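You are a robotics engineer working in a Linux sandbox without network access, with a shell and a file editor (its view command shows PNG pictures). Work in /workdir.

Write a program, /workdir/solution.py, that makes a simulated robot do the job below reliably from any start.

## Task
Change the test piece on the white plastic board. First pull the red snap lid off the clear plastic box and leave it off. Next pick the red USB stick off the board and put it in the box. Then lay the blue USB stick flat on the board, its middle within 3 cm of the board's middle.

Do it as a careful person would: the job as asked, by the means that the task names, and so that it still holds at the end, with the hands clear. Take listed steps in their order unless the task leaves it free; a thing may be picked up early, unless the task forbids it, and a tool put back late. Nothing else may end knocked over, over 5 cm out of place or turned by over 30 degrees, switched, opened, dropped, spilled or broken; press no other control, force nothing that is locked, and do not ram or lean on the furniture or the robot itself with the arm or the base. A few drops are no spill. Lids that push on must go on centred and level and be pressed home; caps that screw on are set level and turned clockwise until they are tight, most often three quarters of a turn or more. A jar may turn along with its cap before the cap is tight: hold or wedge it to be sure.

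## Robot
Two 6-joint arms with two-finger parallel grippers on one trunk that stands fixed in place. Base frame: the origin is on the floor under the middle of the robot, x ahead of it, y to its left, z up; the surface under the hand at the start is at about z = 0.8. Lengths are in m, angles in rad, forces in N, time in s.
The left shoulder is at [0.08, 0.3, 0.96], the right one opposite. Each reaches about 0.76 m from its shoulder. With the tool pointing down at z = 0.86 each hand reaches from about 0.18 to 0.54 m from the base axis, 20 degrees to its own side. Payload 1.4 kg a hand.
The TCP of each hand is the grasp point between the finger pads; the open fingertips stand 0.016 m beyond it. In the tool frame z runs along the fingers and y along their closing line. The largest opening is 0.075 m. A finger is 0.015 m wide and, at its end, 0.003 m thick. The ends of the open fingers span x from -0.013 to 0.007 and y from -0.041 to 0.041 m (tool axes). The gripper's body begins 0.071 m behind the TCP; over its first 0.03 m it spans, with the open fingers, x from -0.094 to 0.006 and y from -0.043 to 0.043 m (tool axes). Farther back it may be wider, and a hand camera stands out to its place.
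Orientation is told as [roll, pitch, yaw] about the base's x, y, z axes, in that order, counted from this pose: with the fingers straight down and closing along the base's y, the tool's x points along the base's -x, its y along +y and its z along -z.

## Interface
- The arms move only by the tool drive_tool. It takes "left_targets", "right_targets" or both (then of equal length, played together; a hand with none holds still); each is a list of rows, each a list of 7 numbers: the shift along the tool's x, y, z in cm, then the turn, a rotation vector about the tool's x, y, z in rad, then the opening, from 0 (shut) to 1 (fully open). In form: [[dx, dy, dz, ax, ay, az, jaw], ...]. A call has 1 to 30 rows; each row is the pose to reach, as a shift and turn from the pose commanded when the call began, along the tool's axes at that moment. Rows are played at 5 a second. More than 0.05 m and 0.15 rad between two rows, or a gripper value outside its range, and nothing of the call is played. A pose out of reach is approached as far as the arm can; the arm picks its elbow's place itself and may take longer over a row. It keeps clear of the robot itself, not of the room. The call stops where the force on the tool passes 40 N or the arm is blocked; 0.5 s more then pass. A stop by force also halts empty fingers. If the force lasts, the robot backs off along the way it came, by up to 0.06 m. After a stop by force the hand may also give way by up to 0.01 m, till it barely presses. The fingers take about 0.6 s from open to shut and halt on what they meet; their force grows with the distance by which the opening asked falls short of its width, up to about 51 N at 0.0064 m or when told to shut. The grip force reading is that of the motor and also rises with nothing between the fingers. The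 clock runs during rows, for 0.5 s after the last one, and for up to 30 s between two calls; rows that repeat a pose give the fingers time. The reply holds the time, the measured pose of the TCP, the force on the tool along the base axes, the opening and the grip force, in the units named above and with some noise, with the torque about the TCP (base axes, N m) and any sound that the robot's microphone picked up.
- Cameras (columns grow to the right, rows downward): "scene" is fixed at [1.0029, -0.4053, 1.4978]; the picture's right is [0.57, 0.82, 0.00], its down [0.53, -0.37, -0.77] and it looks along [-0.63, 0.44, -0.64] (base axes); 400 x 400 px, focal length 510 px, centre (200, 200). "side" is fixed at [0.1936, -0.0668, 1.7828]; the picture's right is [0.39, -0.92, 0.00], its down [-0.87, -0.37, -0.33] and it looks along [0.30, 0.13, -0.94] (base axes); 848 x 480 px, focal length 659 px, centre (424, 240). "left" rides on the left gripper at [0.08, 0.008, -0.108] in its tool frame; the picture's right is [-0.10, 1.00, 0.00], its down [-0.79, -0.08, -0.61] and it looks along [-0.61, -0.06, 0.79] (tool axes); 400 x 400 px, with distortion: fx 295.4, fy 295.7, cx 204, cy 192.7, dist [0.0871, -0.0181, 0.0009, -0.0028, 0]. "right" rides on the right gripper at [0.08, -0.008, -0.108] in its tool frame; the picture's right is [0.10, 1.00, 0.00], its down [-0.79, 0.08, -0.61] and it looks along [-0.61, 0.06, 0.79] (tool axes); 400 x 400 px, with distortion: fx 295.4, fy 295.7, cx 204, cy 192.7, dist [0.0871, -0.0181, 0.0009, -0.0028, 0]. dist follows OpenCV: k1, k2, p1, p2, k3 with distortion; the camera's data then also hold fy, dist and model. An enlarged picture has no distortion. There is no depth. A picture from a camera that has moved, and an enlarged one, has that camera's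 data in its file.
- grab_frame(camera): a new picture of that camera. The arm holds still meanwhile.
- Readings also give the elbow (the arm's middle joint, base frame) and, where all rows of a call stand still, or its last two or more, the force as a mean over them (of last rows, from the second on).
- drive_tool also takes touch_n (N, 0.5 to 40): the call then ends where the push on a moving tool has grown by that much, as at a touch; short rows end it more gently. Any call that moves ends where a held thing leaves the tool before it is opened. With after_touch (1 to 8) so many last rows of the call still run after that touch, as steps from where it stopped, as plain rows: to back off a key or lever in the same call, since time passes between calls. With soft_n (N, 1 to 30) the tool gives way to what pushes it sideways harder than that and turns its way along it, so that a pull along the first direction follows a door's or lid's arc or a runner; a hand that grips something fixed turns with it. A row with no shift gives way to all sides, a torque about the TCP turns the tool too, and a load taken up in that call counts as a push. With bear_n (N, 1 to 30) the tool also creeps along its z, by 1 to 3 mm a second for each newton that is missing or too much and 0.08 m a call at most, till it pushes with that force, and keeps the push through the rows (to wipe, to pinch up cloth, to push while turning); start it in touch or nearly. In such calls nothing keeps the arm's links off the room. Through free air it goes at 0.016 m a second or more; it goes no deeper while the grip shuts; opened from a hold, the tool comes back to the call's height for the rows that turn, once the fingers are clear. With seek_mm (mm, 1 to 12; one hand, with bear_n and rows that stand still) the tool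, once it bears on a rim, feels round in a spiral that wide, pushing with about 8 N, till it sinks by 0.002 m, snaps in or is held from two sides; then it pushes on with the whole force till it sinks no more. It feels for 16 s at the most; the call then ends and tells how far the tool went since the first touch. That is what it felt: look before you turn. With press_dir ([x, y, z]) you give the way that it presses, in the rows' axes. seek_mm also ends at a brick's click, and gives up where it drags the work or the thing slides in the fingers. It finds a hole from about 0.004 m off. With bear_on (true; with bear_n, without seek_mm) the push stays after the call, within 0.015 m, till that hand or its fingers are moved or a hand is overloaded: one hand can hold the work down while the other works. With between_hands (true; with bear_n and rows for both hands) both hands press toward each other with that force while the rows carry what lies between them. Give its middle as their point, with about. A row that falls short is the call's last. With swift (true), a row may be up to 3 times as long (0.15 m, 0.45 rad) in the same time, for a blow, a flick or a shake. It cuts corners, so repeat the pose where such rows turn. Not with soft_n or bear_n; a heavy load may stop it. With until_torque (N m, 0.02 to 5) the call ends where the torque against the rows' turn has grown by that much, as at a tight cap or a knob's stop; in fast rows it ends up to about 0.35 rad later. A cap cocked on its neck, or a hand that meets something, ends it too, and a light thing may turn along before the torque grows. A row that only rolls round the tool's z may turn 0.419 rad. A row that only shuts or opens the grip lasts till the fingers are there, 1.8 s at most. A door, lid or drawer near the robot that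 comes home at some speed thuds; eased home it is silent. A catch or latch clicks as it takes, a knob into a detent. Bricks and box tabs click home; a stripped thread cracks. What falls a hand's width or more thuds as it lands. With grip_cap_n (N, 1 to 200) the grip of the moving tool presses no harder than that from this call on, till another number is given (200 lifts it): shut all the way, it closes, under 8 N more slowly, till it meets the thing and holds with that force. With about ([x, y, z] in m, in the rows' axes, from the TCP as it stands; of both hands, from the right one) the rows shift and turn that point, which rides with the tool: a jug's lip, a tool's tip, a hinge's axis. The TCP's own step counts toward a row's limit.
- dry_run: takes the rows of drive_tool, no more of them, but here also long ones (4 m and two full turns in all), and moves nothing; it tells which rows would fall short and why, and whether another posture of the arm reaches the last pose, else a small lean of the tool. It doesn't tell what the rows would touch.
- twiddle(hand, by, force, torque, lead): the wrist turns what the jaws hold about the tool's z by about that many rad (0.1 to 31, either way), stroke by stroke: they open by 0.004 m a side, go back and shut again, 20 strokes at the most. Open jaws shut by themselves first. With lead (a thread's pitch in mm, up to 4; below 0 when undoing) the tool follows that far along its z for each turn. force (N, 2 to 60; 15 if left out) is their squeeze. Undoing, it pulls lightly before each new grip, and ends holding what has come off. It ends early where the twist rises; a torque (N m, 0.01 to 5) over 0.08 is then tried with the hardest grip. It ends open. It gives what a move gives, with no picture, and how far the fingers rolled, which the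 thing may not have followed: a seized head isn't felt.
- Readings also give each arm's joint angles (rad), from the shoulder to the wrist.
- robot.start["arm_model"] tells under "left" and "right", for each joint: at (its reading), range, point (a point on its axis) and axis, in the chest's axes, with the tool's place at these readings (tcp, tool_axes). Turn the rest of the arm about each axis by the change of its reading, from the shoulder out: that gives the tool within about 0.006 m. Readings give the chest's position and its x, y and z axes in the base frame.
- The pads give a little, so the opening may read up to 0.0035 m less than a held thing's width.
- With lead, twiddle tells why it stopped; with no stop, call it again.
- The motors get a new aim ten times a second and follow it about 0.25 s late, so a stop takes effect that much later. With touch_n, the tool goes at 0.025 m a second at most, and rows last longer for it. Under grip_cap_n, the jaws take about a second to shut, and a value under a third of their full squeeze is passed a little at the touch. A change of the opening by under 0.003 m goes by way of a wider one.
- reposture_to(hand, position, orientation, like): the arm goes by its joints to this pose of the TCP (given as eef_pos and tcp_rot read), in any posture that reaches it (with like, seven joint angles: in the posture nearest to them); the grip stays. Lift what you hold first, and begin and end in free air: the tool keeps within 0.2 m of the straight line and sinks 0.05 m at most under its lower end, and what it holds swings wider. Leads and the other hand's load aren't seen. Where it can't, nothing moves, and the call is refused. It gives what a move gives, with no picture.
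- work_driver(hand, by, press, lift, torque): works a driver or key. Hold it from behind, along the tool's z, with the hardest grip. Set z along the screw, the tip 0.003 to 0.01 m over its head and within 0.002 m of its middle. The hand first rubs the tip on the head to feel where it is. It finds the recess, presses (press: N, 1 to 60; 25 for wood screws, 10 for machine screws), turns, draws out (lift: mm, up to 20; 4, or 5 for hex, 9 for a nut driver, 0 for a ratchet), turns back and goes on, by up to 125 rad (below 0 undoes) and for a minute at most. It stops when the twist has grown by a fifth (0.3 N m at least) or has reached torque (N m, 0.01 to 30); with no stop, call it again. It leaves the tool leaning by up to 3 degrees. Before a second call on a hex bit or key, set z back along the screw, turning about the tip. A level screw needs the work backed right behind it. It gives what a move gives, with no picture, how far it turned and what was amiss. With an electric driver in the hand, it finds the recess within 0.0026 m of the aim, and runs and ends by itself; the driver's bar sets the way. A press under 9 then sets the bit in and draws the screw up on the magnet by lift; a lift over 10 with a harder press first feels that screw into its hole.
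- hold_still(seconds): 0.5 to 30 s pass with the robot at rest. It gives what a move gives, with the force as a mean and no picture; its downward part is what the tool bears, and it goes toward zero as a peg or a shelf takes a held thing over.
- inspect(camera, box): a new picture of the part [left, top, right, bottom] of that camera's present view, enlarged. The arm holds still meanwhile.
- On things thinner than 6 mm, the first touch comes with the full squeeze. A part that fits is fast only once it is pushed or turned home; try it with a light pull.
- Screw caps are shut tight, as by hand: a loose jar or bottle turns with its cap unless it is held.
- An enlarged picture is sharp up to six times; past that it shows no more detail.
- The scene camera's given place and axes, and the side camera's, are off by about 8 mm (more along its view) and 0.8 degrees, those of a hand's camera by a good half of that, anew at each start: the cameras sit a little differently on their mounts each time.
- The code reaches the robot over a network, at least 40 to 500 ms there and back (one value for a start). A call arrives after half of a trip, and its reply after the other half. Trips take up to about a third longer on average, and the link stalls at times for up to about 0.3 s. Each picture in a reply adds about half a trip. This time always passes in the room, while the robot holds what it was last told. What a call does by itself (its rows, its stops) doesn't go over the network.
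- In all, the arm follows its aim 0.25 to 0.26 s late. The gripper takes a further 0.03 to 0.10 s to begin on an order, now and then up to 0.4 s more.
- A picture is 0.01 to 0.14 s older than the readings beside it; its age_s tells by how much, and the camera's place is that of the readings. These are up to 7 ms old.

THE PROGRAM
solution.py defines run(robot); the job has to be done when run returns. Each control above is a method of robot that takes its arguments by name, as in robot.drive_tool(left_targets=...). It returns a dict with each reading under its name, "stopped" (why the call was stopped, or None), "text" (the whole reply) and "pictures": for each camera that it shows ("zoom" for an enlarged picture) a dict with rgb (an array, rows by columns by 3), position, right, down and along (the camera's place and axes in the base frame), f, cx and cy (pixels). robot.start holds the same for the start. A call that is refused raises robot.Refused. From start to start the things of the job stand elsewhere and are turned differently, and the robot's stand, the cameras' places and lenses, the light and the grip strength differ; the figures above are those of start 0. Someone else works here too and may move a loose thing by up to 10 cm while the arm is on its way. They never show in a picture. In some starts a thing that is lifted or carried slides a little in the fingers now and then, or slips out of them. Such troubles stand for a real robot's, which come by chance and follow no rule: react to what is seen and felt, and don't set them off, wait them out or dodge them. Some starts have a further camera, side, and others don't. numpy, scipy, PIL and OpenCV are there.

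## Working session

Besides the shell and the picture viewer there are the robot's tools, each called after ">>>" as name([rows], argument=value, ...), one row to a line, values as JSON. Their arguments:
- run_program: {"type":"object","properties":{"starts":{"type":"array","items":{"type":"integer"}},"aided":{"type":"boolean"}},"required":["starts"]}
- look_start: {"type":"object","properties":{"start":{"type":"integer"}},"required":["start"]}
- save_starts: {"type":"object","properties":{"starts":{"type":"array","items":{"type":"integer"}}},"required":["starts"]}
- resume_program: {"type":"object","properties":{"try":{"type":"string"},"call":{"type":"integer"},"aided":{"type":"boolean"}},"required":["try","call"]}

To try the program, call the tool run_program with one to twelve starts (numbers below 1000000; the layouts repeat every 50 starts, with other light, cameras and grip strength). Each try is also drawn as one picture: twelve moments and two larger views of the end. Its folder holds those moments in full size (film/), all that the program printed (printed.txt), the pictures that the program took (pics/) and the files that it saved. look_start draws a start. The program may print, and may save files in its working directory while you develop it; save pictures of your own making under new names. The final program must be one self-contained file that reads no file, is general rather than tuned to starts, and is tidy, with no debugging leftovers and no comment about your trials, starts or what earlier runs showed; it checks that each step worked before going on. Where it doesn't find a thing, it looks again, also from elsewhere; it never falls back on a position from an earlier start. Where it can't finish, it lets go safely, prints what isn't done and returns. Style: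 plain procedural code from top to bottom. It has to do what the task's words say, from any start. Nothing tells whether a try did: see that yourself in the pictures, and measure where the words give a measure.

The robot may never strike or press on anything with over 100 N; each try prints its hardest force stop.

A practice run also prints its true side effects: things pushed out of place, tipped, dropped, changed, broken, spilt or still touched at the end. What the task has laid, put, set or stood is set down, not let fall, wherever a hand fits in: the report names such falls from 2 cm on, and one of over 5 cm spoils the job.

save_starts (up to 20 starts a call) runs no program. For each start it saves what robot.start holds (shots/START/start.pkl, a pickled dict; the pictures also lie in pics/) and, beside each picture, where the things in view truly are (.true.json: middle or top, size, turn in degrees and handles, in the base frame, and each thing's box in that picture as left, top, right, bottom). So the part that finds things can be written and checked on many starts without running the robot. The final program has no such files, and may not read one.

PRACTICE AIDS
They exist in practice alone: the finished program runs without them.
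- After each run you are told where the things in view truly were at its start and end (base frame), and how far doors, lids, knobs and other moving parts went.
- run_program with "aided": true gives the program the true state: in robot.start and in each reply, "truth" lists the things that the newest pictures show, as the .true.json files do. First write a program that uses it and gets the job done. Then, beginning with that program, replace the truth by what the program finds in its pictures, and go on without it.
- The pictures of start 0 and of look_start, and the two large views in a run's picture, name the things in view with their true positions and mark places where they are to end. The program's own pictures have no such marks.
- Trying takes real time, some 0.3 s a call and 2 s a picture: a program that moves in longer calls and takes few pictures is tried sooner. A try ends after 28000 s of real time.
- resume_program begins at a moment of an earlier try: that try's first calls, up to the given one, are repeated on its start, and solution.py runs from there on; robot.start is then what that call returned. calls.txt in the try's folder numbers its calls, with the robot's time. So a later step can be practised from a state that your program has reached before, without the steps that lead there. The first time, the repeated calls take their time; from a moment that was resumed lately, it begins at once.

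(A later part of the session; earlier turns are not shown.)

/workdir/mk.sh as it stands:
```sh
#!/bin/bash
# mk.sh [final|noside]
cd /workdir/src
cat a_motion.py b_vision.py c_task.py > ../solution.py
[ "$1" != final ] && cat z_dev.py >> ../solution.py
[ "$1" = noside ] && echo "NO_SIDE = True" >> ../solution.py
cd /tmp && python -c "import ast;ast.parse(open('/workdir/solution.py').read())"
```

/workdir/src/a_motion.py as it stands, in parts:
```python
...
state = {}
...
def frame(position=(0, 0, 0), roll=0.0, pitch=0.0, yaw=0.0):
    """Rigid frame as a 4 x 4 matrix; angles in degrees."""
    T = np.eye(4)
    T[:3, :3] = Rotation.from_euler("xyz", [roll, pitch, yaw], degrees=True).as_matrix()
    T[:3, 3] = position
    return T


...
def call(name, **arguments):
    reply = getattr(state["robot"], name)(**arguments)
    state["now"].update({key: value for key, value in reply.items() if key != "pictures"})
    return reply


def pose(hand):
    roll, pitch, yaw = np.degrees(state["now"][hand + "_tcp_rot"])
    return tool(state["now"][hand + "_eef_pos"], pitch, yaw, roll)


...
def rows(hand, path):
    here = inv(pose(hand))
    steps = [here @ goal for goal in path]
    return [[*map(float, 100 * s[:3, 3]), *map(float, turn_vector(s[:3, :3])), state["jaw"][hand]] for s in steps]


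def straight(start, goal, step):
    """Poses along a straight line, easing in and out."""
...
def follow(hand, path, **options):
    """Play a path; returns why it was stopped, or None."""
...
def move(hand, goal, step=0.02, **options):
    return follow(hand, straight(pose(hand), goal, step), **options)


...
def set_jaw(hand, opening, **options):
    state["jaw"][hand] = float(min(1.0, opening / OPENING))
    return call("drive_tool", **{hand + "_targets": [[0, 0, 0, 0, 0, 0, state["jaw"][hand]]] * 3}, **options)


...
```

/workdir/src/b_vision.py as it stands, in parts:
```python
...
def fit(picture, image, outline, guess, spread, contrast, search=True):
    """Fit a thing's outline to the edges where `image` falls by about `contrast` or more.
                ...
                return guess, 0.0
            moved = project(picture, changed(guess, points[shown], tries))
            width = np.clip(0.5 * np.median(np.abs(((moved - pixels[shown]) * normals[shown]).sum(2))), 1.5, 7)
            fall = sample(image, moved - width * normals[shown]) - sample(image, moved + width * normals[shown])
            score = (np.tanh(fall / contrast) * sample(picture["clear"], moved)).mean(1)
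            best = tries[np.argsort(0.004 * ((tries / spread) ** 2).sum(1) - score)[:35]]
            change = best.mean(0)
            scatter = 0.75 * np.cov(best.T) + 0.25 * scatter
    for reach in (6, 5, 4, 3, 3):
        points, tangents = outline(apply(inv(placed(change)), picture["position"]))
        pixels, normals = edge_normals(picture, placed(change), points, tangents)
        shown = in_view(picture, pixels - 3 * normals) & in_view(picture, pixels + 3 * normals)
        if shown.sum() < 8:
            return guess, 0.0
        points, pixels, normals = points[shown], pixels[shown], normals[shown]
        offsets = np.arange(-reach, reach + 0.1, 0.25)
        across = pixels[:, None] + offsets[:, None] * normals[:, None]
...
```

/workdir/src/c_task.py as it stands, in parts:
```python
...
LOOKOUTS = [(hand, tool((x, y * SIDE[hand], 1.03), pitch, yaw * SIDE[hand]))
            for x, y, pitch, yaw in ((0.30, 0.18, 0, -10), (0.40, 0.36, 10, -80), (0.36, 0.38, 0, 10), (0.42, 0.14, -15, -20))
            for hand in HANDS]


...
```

```bash
cd /workdir && sed -n 400,760p src/c_task.py; cat src/z_dev.py
```

```text
            return True
        if not grips_underside():
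            withdraw_left()
        elif not pinches_rim():
            set_jaw("right", 0.04)
    return False


def pinch_fallen(thing, find, grip, depth, press):
    """Take up the lid or the box where it has fallen, by whichever long side the right hand reaches."""
    def plan(thing):
        sides = sorted((thing, thing @ frame(yaw=180)), key=lambda side: abs(heading(side)))
        goals = [raised(leaned("right", raised(side @ grip, 0.04)), -0.04) for side in sides]
        return next((goal for goal in goals if slack("right", [goal]) > 0), None)

    set_jaw("right", 0.04)
    reached = approach("right", thing, find, plan, (0.04,), 0.03)
    if reached is not None and lower("right", reached[1], 0.008, depth, press) < 0.018:
        set_jaw("right", 0)
        if not holds("right") or gap("right") > 0.016:
            set_jaw("right", 0.04)
    rise("right")


def lid_goal():
    """The right hand's pose for laying the lid on a bare part of the table, to the right of the box's place."""
    home = state["home"]
    options = []
    for x in np.arange(0.32, 0.53, 0.02):
        for y in np.arange(-0.56, -0.2, 0.02):
            spot = frame((x, y, TABLE), yaw=-20)
            if outside_box(home, spot[:3, 3]) > 0.13:
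                cost = 30 * clutter(state["table"], spot, 0.085, 0.12) + length((x - 0.4, y - home[1, 3] + 0.26))
                options.append((cost, at_height(spot, LOOSE_LID) @ RIM))
    return best("right", options)[1]


def loose_lids(picture, near):
    return find_lids(picture, LOOSE_LID + ground(near) - TABLE)


def lay_lid_aside():
    """Set the lid down. If it falls on the way, the left hand swings aside and the right one fetches it."""
    goal = lid_goal()
    waiting = pose("left")
    aside = raised(forward("left", joints("left") - (0.5, 0, 0, 0, 0, 0, 0))[0], 0.02)
    for _ in range(3):
        if not holds("right"):
            below = level(pose("right") @ inv(RIM), LOOSE_LID)
            move("left", aside)
            seen = strongest([hit for picture in survey(["right"]) for hit in loose_lids(picture, below)], 0.5)
            pinch_fallen(below if seen is None else seen, loose_lids, RIM, 0.025, 0.006)
        if holds("right"):
            travel("right", leaned("right", at_height(goal, 0.93)), 0.02)
            if holds("right") or apart(pose("right"), goal) < 0.05:
                set_down("right", goal, 0.05)
                break
    if apart(pose("left"), waiting) > 0.02:
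        settle("left", waiting)


def pinches_wall():
    return holds("right") and gap("right") < 0.014


def hand_over_box():
    """Pass the open box from the left hand to the right, which takes it by the wall."""
    box = pose("left") @ state["in left"]
    for depth in (0.0, 0.008, 0.016):
        set_jaw("right", 0.05)
        if not grips_underside():
            break
        (move if depth else travel)("right", box @ frame((0, 0, 0.07)) @ WALL)
        settle("right", box @ frame((0, 0, 0.035)) @ WALL)
        move("right", box @ frame((0, 0, -depth)) @ WALL, 0.008)
        set_jaw("right", 0)
        if pinches_wall():
            break
    if pinches_wall() or not grips_underside():
        withdraw_left()
        travel("left", PARK["left"])


def stand_box(grip):
    """Stand the box that the right hand holds in its old place, a little clear of a stick beside it.

    Tells whether it was held to the end.
    """
    home = state["home"]
    blue = strongest([hit for picture in state["table"] for hit in sticks(picture, "blue")], 0.5)
    room = 0.025 if blue is None else 0.095 + (inv(home) @ blue)[0, 3]
    home = home @ frame((np.clip(room, -0.02 if home[0, 3] > 0.52 else 0.0, 0.025), 0, 0))
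    goal = reach_over(home, grip)
    travel("right", leaned("right", raised(goal, 0.065), -home[:3, 1]), 0.02)
    state["box"] = home
    return set_down("right", goal, 0.03)


def boxes(picture):
    """The open box, near where it was last seen or else anywhere round there."""
    found = find_open_box(picture, state["box"], 0.13, 30)
    return found if strongest(found, 0.75) is not None else find_open_box(picture, state["box"], 0.24, 90)


def fallen_boxes(picture, near, reach):
    """(quality, (way of lying, frame)) of the box for each way that it can lie."""
    return [(quality, (rest, level(T, ground(T)))) for rest in RESTS
            for quality, T in find_open_box(picture, near, reach, 180 if rest in ("side", "end") else 90, rest)]


def fallen_box():
    """How the box lies after a fall, and where according to the right hand's camera; (None, None) if unseen."""
    near = frame((*(state["box"][:2, 3] + BETWEEN_HANDS[:2, 3]) / 2, TABLE))
    pictures = survey()
    hit = search(lambda picture: fallen_boxes(picture, near, 0.22), pictures)
    if hit is None:
        return None, None
    box = hit[1]
    set_jaw("right", OPENING)
    travel("right", leaned("right", tool(box[:3, 3] + (-0.01, 0, 0.25)), pivot=box[:3, 3]))
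    close = fallen_boxes(look("right"), box, 0.06)
    found = close + [hit for picture in pictures for hit in fallen_boxes(picture, box, 0.06)]
    return strongest([(sum(quality for quality, other in found if other[0] == hit[0]), hit)
                      for certainty, hit in close if certainty > 0.5], 0) or (None, None)


def tip_upright(rest, box):
    """Push the box over by its upper rim, with the fingers shut; tells whether it lay on its side or end."""
    if rest not in ("side", "end"):
        return False
    height = 0.089 if rest == "side" else 0.155
    way = apply(box, [(-0.07, 0, height + 0.045), (-0.07, 0, height - 0.012), (0.06, 0, height + 0.006)])
    paths = [[leaned("right", tool(point, -22, yaw)) for point in way] for yaw in (0, 30, -30, 60)]
    over, behind, beyond = max(paths, key=lambda path: slack("right", path))
    set_jaw("right", 0)
    travel("right", over)
    if lower("right", behind, 0.03, 0.0) < 0.01:
        move("right", beyond, 0.015)
    rise("right", pose("right")[2, 3] + 0.04)
    set_jaw("right", 0.04)
    return True


def put_box_back():
    """Stand the open box in its place; if it falls, turn it upright and fetch it. Tells whether it stands upright."""
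    if pinches_wall() and stand_box(WALL) and search(boxes, survey()) is not None:
        return True
    rest = None
    for _ in range(7):
        rest, box = fallen_box()
        tip_upright(rest, box)
        if rest == "upright":
            state["box"] = box
            if apart(box, state["home"]) < 0.036 and abs(box[:3, 1] @ state["home"][:3, 0]) < 0.3:
                break
            pinch_fallen(box, lambda picture, near: find_open_box(picture, level(near), 0.12, 30), WALL, 0.004, 0.0)
            if pinches_wall():
                stand_box(WALL)
    return rest == "upright"


def take_lid_off():
    if not open_box():
        return False
    lay_lid_aside()
    hand_over_box()
    return not holds("left") and put_box_back()


# ---------------------------------------------------------------- the sticks

def pick(hand, colour, stick):
    """Take a stick and lift it; returns where this hand found it, or None."""
    set_jaw(hand, 0.04)
    reached = approach(hand, level(stick, ground(stick)), lambda picture, near: sticks(picture, colour),
                       lambda stick: best(hand, grasps(hand, stick))[1], (0.07, 0.025))
    if reached is None:
        return None
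    stick, goal = reached
    lower(hand, goal, 0.008, 0.03)
    set_jaw(hand, 0)
    if not holds(hand) or gap(hand) > 0.026:
        set_jaw(hand, 0.04)
    rise(hand, 0.91)
    return stick if holds(hand) else None


def lay(hand, spot):
    goal = best(hand, lays(spot))[1]
    if goal is None:
        return False
    travel(hand, leaned(hand, at_height(goal, 0.91)))
    return set_down(hand, goal, 0.029)


def put_in_box(hand):
    reached = approach(hand, state["box"], lambda picture, near: find_open_box(picture, near, 0.12, 30),
                       lambda box: best(hand, drops(box))[1] if holds(hand) else None, (0.075,), 0.045)
    return reached is not None and set_down(hand, reached[1], 0.029)


def relay_spot(pictures):
    """A bare, flat spot that both hands reach."""
    options = []
    for x in np.arange(0.30, 0.47, 0.02):
        for y in np.arange(-0.14, 0.17, 0.02):
            spot = frame((x, y, ground(frame((x, y, 0)))))
            tight = max(0, 0.05 - abs(off_board(spot))) + max(0, 0.07 - outside_box(state["box"], spot[:3, 3]))
            options.append((10 * tight + 10 * clutter(pictures, spot, 0.055, 0.045) + length((x - 0.34, y)), spot))
    for _, spot in sorted(options, key=lambda option: option[0]):
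        if all(slack(hand, [spot @ tool((0, 0, 0.05), -22)]) > 0.1 for hand in HANDS):
            return spot
    return frame((0.34, 0.0, TABLE))


def carry(colour, stick, goals, deliver, pictures):
    """Take a stick to its goal, or to where the other hand can take it on; tells whether it was set down at the goal."""
    ways = {hand: best(hand, grasps(hand, stick)) for hand in HANDS}
    picks = {hand: ways[hand][0] for hand in HANDS}
    puts = {hand: best(hand, goals)[0] - 0.2 * state["undelivered"].count(hand) for hand in HANDS}
    hand = max(HANDS, key=lambda hand: min(picks[hand], puts[hand]))
    direct = min(picks[hand], puts[hand]) > min(max(picks.values()), max(puts.values())) - 0.15
    if not direct:
        hand = max(HANDS, key=picks.get)
    taken = pick(hand, colour, stick)
    if taken is None:
        state["missed"].append((hand, stick if ways[hand][1] is None else ways[hand][1]))
        return False
    if direct and deliver(hand, taken):
        return True
    if holds(hand):
        if direct:
            state["undelivered"].append(hand)
        spot = relay_spot(pictures)
        travel(hand, leaned(hand, tool((*spot[:2, 3], 0.91), -22)))
        set_down(hand, spot @ tool((0, 0, 0.017), -22), 0.029)
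    return False


def search_stick(colour, pictures):
    """Places where the hand found nothing to take count for less."""
    return search(lambda picture: [(quality - 0.15 * sum(apart(T, place) < 0.03 for _, place in state["missed"]), T)
                                   for quality, T in sticks(picture, colour)], pictures)


def search_pair(colour, find_goal, pictures):
    """A stick and its goal from one picture, so that the camera's own error drops out."""
    def find(picture):
        goals = find_goal(picture)
        return [(min(quality, 1.0) * min(certainty, 1.0) + 0.01 * certainty, (stick, goal))
                for quality, stick in sticks(picture, colour) for certainty, goal in goals]
    return search(find, pictures)


def put_red_in_box():
    state.update(missed=[], undelivered=[])
    for _ in range(8):
        pictures = survey()
        box, stick = search(boxes, pictures), search_stick("red", pictures)
        if box is None or stick is None:
            continue
        state["box"] = level(box)
        pair = search_pair("red", boxes, pictures) if outside_box(box, stick[:3, 3]) < 0.05 else None
        if pair is not None and outside_box(pair[1], pair[0][:3, 3]) < 0:
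            return True
        carry("red", stick, drops(state["box"]), lambda hand, taken: put_in_box(hand), pictures)
    return False


def boards(picture):
    return find_board(picture, state["board"])


def lay_blue_on_board():
    state.update(missed=[], undelivered=[])
    laid = False
    for attempt in range(9):
        pictures = survey()
        board, stick = search(boards, pictures), search_stick("blue", pictures)
        if board is None or stick is None:
            continue
        state["board"] = board
        pair = search_pair("blue", boards, pictures) if apart(stick, board) < 0.12 else None
        miss = None
        if pair is not None:
            miss = apply(pair[0], (0, 0.007, 0))[:2] - pair[1][:2, 3]
            if laid and length(miss) < (0.014 if attempt < 5 else 0.022):
                return True

        def deliver(hand, taken):
            if miss is None or apart(taken, stick) > 0.04:
                return lay(hand, board)
            return lay(hand, frame((*(taken[:2, 3] - miss), BOARD_TOP)))

        laid = carry("blue", stick, lays(board), deliver, pictures)
    return False


# ---------------------------------------------------------------- the job

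def find_workplace():
    """Learn the hands' cameras, look the table over and find the board, which is where the red stick lies."""
    for hand, lookout in LOOKOUTS:
        if not state["mounts"][hand]:
            travel(hand, leaned(hand, lookout))
            look(hand)
            park(hand)
    pictures = survey()
    red = search(lambda picture: find_sticks(picture, "red", BOARD_TOP), pictures)
    state["board"] = None if red is None else search(lambda picture: find_board(picture, red), pictures)
    travel("right", OVER_FREE_TABLE)
    state["table"] = pictures + [look("right")]
    return state["board"] is not None


def let_go():
    """Set down whatever is still held and clear the hands."""
    if grips_underside():
        if not holds("right"):
            move("left", raised(pose("left"), -0.025), 0.006)
        withdraw_left()
    for hand in HANDS:
        if hand == "right" and pinches_rim():
            stand_box(RIM)
        elif holds(hand):
            lower(hand, at_height(pose(hand), TABLE + 0.06), 0.05, 0.05)
            set_jaw(hand, gap(hand) + 0.012)
        park(hand)


def run(robot):
    state.clear()
    state.update(robot=robot, now=dict(robot.start), jaw={hand: 1.0 for hand in HANDS},
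                 mounts={hand: [] for hand in HANDS})
    steps = [(find_workplace, "find the board with the red stick"),
             (take_lid_off, "take the lid off the box"),
             (put_red_in_box, "put the red stick in the box"),
             (lay_blue_on_board, "lay the blue stick on the board")]
    try:
        for hand in HANDS:
            take_in(hand, robot.start["pictures"][hand])
        while steps and steps[0][0]():
            steps.pop(0)
    except robot.Refused as refusal:
        print("A move was refused:", refusal)
    let_go()
    print("Not done: " + "; ".join(text for _, text in steps) if steps else "Done.")


# ================================================================ development wrapper
import pickle, sys, traceback, time
np.set_printoptions(precision=3, suppress=True, linewidth=200)
LOG, TRACE, DEPTH = [], open("trace.txt", "w"), [0]
def short(v):
    if isinstance(v, np.ndarray) and v.shape == (4, 4):
        return f"<{v[0,3]:.3f} {v[1,3]:.3f} {v[2,3]:.3f} h{heading(v):.0f} t{np.degrees(np.arccos(min(1,abs(v[2,2])))):.0f}>"
    if isinstance(v, (list, tuple)):
        return "[" + " ".join(short(x) for x in v[:5]) + "]" if len(v) < 12 else "[..]"
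    if isinstance(v, (float, np.floating)): return f"{v:.3f}"
    if isinstance(v, dict): return "pic"
    return "" if callable(v) else str(v)
def note(*a):
    print(f"{state['now']['time']:6.1f} " + " " * DEPTH[0] + " ".join(map(str, a)), file=TRACE, flush=True)
def traced(name, enter):
    f = globals()[name]
    def g(*a, **k):
        if enter: note(">" + name, *map(short, a))
        DEPTH[0] += 1
        try: r = f(*a, **k)
        finally: DEPTH[0] -= 1
        if not enter or r is not None: note(name, *([] if enter else map(short, a)), "=", short(r))
        return r
    globals()[name] = g
for n in "find_workplace take_lid_off put_red_in_box lay_blue_on_board lift_closed_box grip_underside pinch_held_rim pull_lid lay_lid_aside hand_over_box stand_box pick lay put_in_box carry approach set_down let_go withdraw_left pinch_fallen fallen_box tip_upright put_box_back".split():
    if n in globals(): traced(n, True)
for n in "lower find_lids fallen_boxes find_open_box find_board sticks relay_spot search".split():
    traced(n, False)
_see = see_underside
def see_underside(box, *a):
    T = _see(box, *a)
    D = None if T is None else inv(T) @ pose("left") @ inv(UNDERSIDE)
    note("underside", None if T is None else np.r_[D[:3, 3] * 1000, np.degrees(turn_vector(D[:3, :3]))].round(1), f"q={FIT[0]:.2f}")
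    return T
FIT = [0]; _fit = fit
def fit(*a, **k):
    r = _fit(*a, **k); FIT[0] = r[1]; return r
SLIPS = {}; TODO = []
def maybe_slip():
    names = [f.name for f in traceback.extract_stack()]
    for item in list(TODO):
        where, hand, count = item
        if all(w in names for w in where.split("/")) and holds(hand):
            item[2] -= 1
            if count > 0: continue
            TODO.remove(item); note("EMULATED SLIP", where, hand, short(pose(hand)))
            away = np.zeros(6)
            if gap(hand) > 0.06: away[:3] = (inv(pose(hand)) @ pose(hand) @ inv(UNDERSIDE) @ frame((0, 0.11, 0)) @ UNDERSIDE)[:3, 3] * 100
            _call("drive_tool", **{hand + "_targets": [[0] * 6 + [min(1, gap(hand) / OPENING + 0.45)]] * 1 + [[*map(float, away), 1]] * 6 + [[*map(float, away), 0]] * 5}, swift=True)
            return dict(stopped="emulated", text="")
_call = call; CALLS = [0]; LAST = {}
def call(name, **arguments):
    before = {h: (holds(h), state["jaw"][h]) for h in HANDS} if LAST else None
    r = (name == "drive_tool" and maybe_slip()) or _call(name, **arguments); CALLS[0] += 1
    stack = [f.name for f in traceback.extract_stack() if f.name in globals() and f.name not in ("call", "look", "run", "g")]
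    heard = [l for l in r["text"].split("\n") if l.startswith("heard")]
    if r.get("stopped") or heard: note("!!", CALLS[0], stack[-3:], str(r.get("stopped"))[:110], *heard); print(state["now"]["time"], stack[-2:], str(r.get("stopped"))[:30], *heard)
    for h in HANDS:
        if abs(gap(h) - LAST.get(h, 0.075)) > 0.0015:
            note("gap", h, gap(h), "call", CALLS[0], short(pose(h)), stack[-2:])
            if stack[-1] != "set_jaw" and LAST.get(h, 0) > 0.004 and gap(h) < 0.001: print(state["now"]["time"], "LOST", h, LAST[h], stack[-3:], short(pose(h)))
        LAST[h] = gap(h)
    if name == "grab_frame":
        cam = arguments["camera"]
        LOG.append(dict(tag=f"{len(LOG)}_" + "/".join(stack[-2:]), cam=cam, pic=r["pictures"][cam], now=dict(state["now"]), mounts={h: list(m) for h, m in state["mounts"].items()}))
        note("pic", len(LOG) - 1, cam, "call", CALLS[0], short(pose(cam)) if cam in HANDS else "",
             *[f"{t['name'][:3]}{t['centre']}{t['yaw']:.0f}t{t.get('tilt')}".replace(" ", "") for t in r.get("truth", []) if t["name"] in ("lid", "sample box") or t["name"] == "usb stick" and t["centre"][0] < 0.6 and t["centre"][1] > -0.4])
    return r
_run = run
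class NoSide:
    def __init__(s, robot):
        s._r = robot; s.start = dict(robot.start); s.start["pictures"] = {k: v for k, v in robot.start["pictures"].items() if k != "side"}
    def __getattr__(s, k): return getattr(s._r, k)
def run(robot):
    if "left" not in robot.start["pictures"] or "side" not in robot.start["pictures"]:
        robot.start["pictures"] = {c: robot.grab_frame(camera=c)["pictures"][c] for c in ("left", "right", "scene", "side")}
    if "arm_model" not in robot.start: robot.start["arm_model"] = pickle.load(open("/workdir/shots/0/start.pkl", "rb"))["arm_model"]
    for t in robot.start.get("truth", []):
        if t["name"] == "sample box": TODO[:] = [list(x) for x in SLIPS.get(tuple(round(1000 * v) for v in t["centre"][:2]), SLIPS.get(None, []))]
    try:
        _run(NoSide(robot) if NO_SIDE else robot)
    except Exception:
        print("CRASH", traceback.format_exc())
    print("time", state["now"]["time"], "calls", CALLS[0], "pics", len(LOG), {h: (1000 * np.median(m, 0)).round() for h, m in state["mounts"].items() if m})
    pickle.dump(LOG, open("log.pkl", "wb"))
NO_SIDE = False
def resumed(home, board, mounts, first, jaws=(1.0, 1.0)):
    global find_workplace, take_lid_off
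    def setup():
        state.update(home=home, box=home, board=board, mounts={h: [np.array(m) / 1000] * 5 for h, m in zip(HANDS, mounts)}, jaw=dict(zip(HANDS, jaws)))
        state["table"] = []
        return True
    find_workplace, take_lid_off = setup, first
```

```bash
cd /workdir && ls runs/031_start157 && cat runs/031_start157/printed.txt && grep -n -E "EMULATED|lay_lid_aside|pinch_fallen|set_down|!!" runs/031_start157/trace.txt | head -30
```

```text
calls.txt
film
film.png
log.pkl
pics
printed.txt
solution.py
trace.txt
87.8 ['open_box', 'pull_lid'] None heard: pop
93.2 ['travel', 'follow'] emulated
93.2 LOST right 0.0109 ['lay_lid_aside', 'travel', 'follow'] <0.380 -0.081 1.034 h89 t51>
Done.
time 364.4 calls 220 pics 37 {'left': array([ 6.,  1., -7.]), 'right': array([ 9.,  3., -9.])}
49:  87.8   !! 57 ['take_lid_off', 'open_box', 'pull_lid'] None heard: pop
51:  89.0  >lay_lid_aside
52:  89.0   EMULATED SLIP lay_lid_aside/travel right <0.380 -0.081 1.032 h89 t51>
53:  93.2   !! 59 ['lay_lid_aside', 'travel', 'follow'] emulated
59: 102.2   >pinch_fallen <0.415 -0.283 0.757 h-6 t0>  <-0.043 0.030 0.082 h0 t0> 0.025 0.006
60: 105.4    gap right 0.0401 call 64 <0.270 -0.548 0.991 h8 t6> ['pinch_fallen', 'set_jaw']
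68: 129.2    gap right 0.002 call 81 <0.371 -0.230 0.823 h-71 t4> ['pinch_fallen', 'set_jaw']
69: 137.1   >set_down right <0.390 -0.377 0.839 h0 t0> 0.050
71: 155.1    gap right 0.0496 call 99 <0.385 -0.378 0.824 h23 t1> ['set_down', 'set_jaw']
72: 161.4   set_down = True
82: 195.9    >set_down right <0.457 -0.158 0.860 h-88 t4> 0.030
84: 208.2     gap right 0.0296 call 125 <0.460 -0.156 0.861 h-82 t5> ['set_down', 'set_jaw']
85: 213.2    set_down = True
118: 265.6   >set_down left <0.340 0.040 0.830 h0 t22> 0.029
120: 278.8    gap left 0.0296 call 170 <0.340 0.040 0.828 h-1 t22> ['set_down', 'set_jaw']
121: 284.9   set_down = True
152: 340.8    >set_down right <0.503 -0.157 0.823 h88 t23> 0.029
154: 352.9     gap right 0.0292 call 214 <0.504 -0.157 0.824 h87 t23> ['set_down', 'set_jaw']
155: 359.2    set_down = True
```

View /workdir/runs/031_start157/film.png

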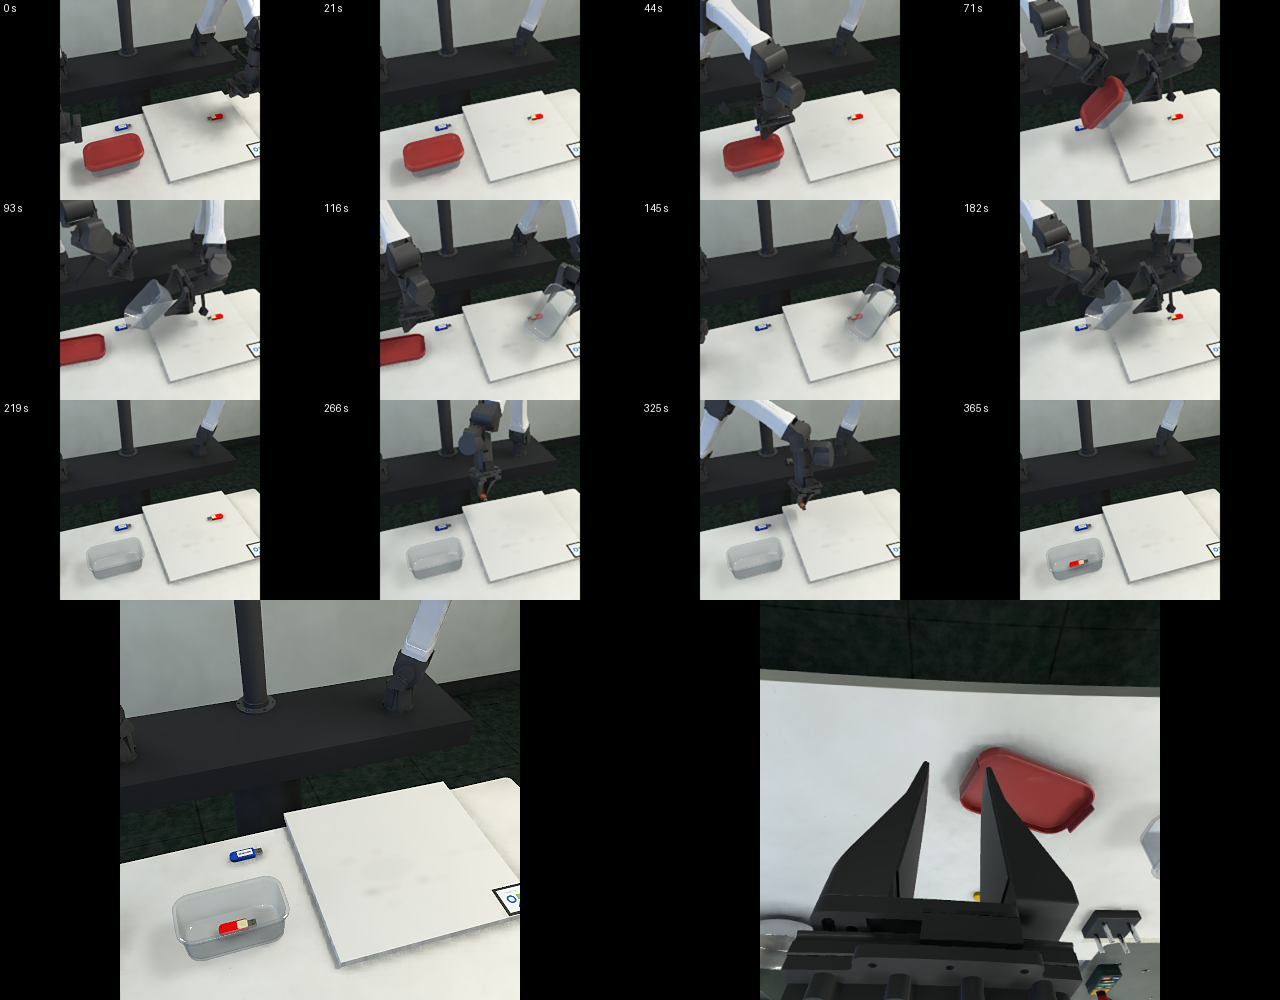

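```bash
cd /workdir && rm -rf src_v4 && cp -r src src_v4 && ./mk.sh final && awk 'length > 120 {print FILENAME": "FNR": "length}' solution.py; python -m pyflakes solution.py 2>&1 | head; grep -n "search=\|\*\*options\|touch_n\|search:" solution.py; python - <<'E'
import ast,re
src=open('/workdir/solution.py').read()
t=ast.parse(src)
names=[n.name for n in t.body if isinstance(n,ast.FunctionDef)]+[x.id for n in t.body if isinstance(n,ast.Assign) for x in n.targets]
for n in names:
    c=len(re.findall(r'\b'+n+r'\b',src))
    if c<2: print('unused',n)
E
```

```text
solution.py: 632: 126
solution.py: 1228: 121
python3.13: No module named pyflakes
162:def follow(hand, path, **options):
166:        stopped = call("drive_tool", **{hand + "_targets": rows(hand, part)}, **options)["stopped"]
174:def move(hand, goal, step=0.02, **options):
175:    return follow(hand, straight(pose(hand), goal, step), **options)
206:def set_jaw(hand, opening, **options):
208:    return call("drive_tool", **{hand + "_targets": [[0, 0, 0, 0, 0, 0, state["jaw"][hand]]] * 3}, **options)
307:def fit(picture, image, outline, guess, spread, contrast, search=True):
325:    if search:
```

```bash
cd /workdir && python - <<'E'
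import re
p='src/a_motion.py'; s=open(p).read()
s=s.replace('def follow(hand, path, **options):','def follow(hand, path):')
s=s.replace('rows(hand, part)}, **options)["stopped"]','rows(hand, part)})["stopped"]')
s=s.replace('def move(hand, goal, step=0.02, **options):\n    return follow(hand, straight(pose(hand), goal, step), **options)','def move(hand, goal, step=0.02):\n    return follow(hand, straight(pose(hand), goal, step))')
s=s.replace('def set_jaw(hand, opening, **options):','def set_jaw(hand, opening):')
s=s.replace('    return call("drive_tool", **{hand + "_targets": [[0, 0, 0, 0, 0, 0, state["jaw"][hand]]] * 3}, **options)','    call("drive_tool", **{hand + "_targets": [[0, 0, 0, 0, 0, 0, state["jaw"][hand]]] * 3})')
if not s.startswith('"""'):
    s='''"""Change the test piece on the white board.

The right hand lifts the closed box by the rim of its lid, the left hand takes the box's foot, and
the two draw apart till the lid snaps off. The lid is laid aside and the box stood back in its
place. Then the red USB stick goes into the box and the blue one onto the middle of the board.
Lengths are in metres; frames are 4 x 4 matrices in the robot's base frame.
"""

'''+s
open(p,'w').write(s)
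p='src/b_vision.py'; s=open(p).read()
s=s.replace('def fit(picture, image, outline, guess, spread, contrast, search=True):','def fit(picture, image, outline, guess, spread, contrast):')
a=s.index('    if search:\n'); b=s.index('    for reach in (6, 5, 4, 3, 3):')
body=s[a:b].split('\n')[1:]
s=s[:a]+'\n'.join(l[4:] if l.startswith('    ') else l for l in body)+s[b:]
open(p,'w').write(s)
p='src/c_task.py'; s=open(p).read()
s=s.replace('''            for x, y, pitch, yaw in ((0.30, 0.18, 0, -10), (0.40, 0.36, 10, -80), (0.36, 0.38, 0, 10), (0.42, 0.14, -15, -20))
''','''            for x, y, pitch, yaw in ((0.30, 0.18, 0, -10), (0.40, 0.36, 10, -80),
                                     (0.36, 0.38, 0, 10), (0.42, 0.14, -15, -20))
''')
s=s.replace('''"""Take a stick to its goal, or to where the other hand can take it on; tells whether it was set down at the goal."""''','''"""Take a stick to its goal, or to where the other hand can take it on; tells whether it got to the goal."""''')
open(p,'w').write(s)
E
./mk.sh final; awk 'length > 120 {print FILENAME": "FNR": "length}' solution.py; grep -n "= set_jaw\|return set_jaw" solution.py; sed -n 312,350p solution.py
```

```text
    return float(in_view(picture, project(picture, apply(T, points))).mean())


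def fit(picture, image, outline, guess, spread, contrast):
    """Fit a thing's outline to the edges where `image` falls by about `contrast` or more.

    outline(eye) gives points and tangents in the thing's frame, counter-clockwise as seen
    from the eye. `spread` is the doubt about the guess: three shifts (m) and three turns
    (rad) in the thing's frame. Returns the frame and the share of the visible outline that
    lies on an edge.
    """
    spread = np.maximum(spread, 1e-6)
    eye = apply(inv(guess), picture["position"])
    points, tangents = outline(eye)
    change = np.zeros(6)

    def placed(change):
        T = frame(change[:3])
        T[:3, :3] = turn_matrix(change[3:])
        return guess @ T

    random = np.random.default_rng(0)
    scatter = np.diag(spread ** 2)
    for _ in range(9):
        tries = random.multivariate_normal(change, scatter, 700, method="cholesky")
        pixels, normals = edge_normals(picture, placed(change), points, tangents)
        shown = in_view(picture, pixels)
        if shown.sum() < 8:
            return guess, 0.0
        moved = project(picture, changed(guess, points[shown], tries))
        width = np.clip(0.5 * np.median(np.abs(((moved - pixels[shown]) * normals[shown]).sum(2))), 1.5, 7)
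        fall = sample(image, moved - width * normals[shown]) - sample(image, moved + width * normals[shown])
        score = (np.tanh(fall / contrast) * sample(picture["clear"], moved)).mean(1)
        best = tries[np.argsort(0.004 * ((tries / spread) ** 2).sum(1) - score)[:35]]
        change = best.mean(0)
        scatter = 0.75 * np.cov(best.T) + 0.25 * scatter
    for reach in (6, 5, 4, 3, 3):
        points, tangents = outline(apply(inv(placed(change)), picture["position"]))
        pixels, normals = edge_normals(picture, placed(change), points, tangents)
```

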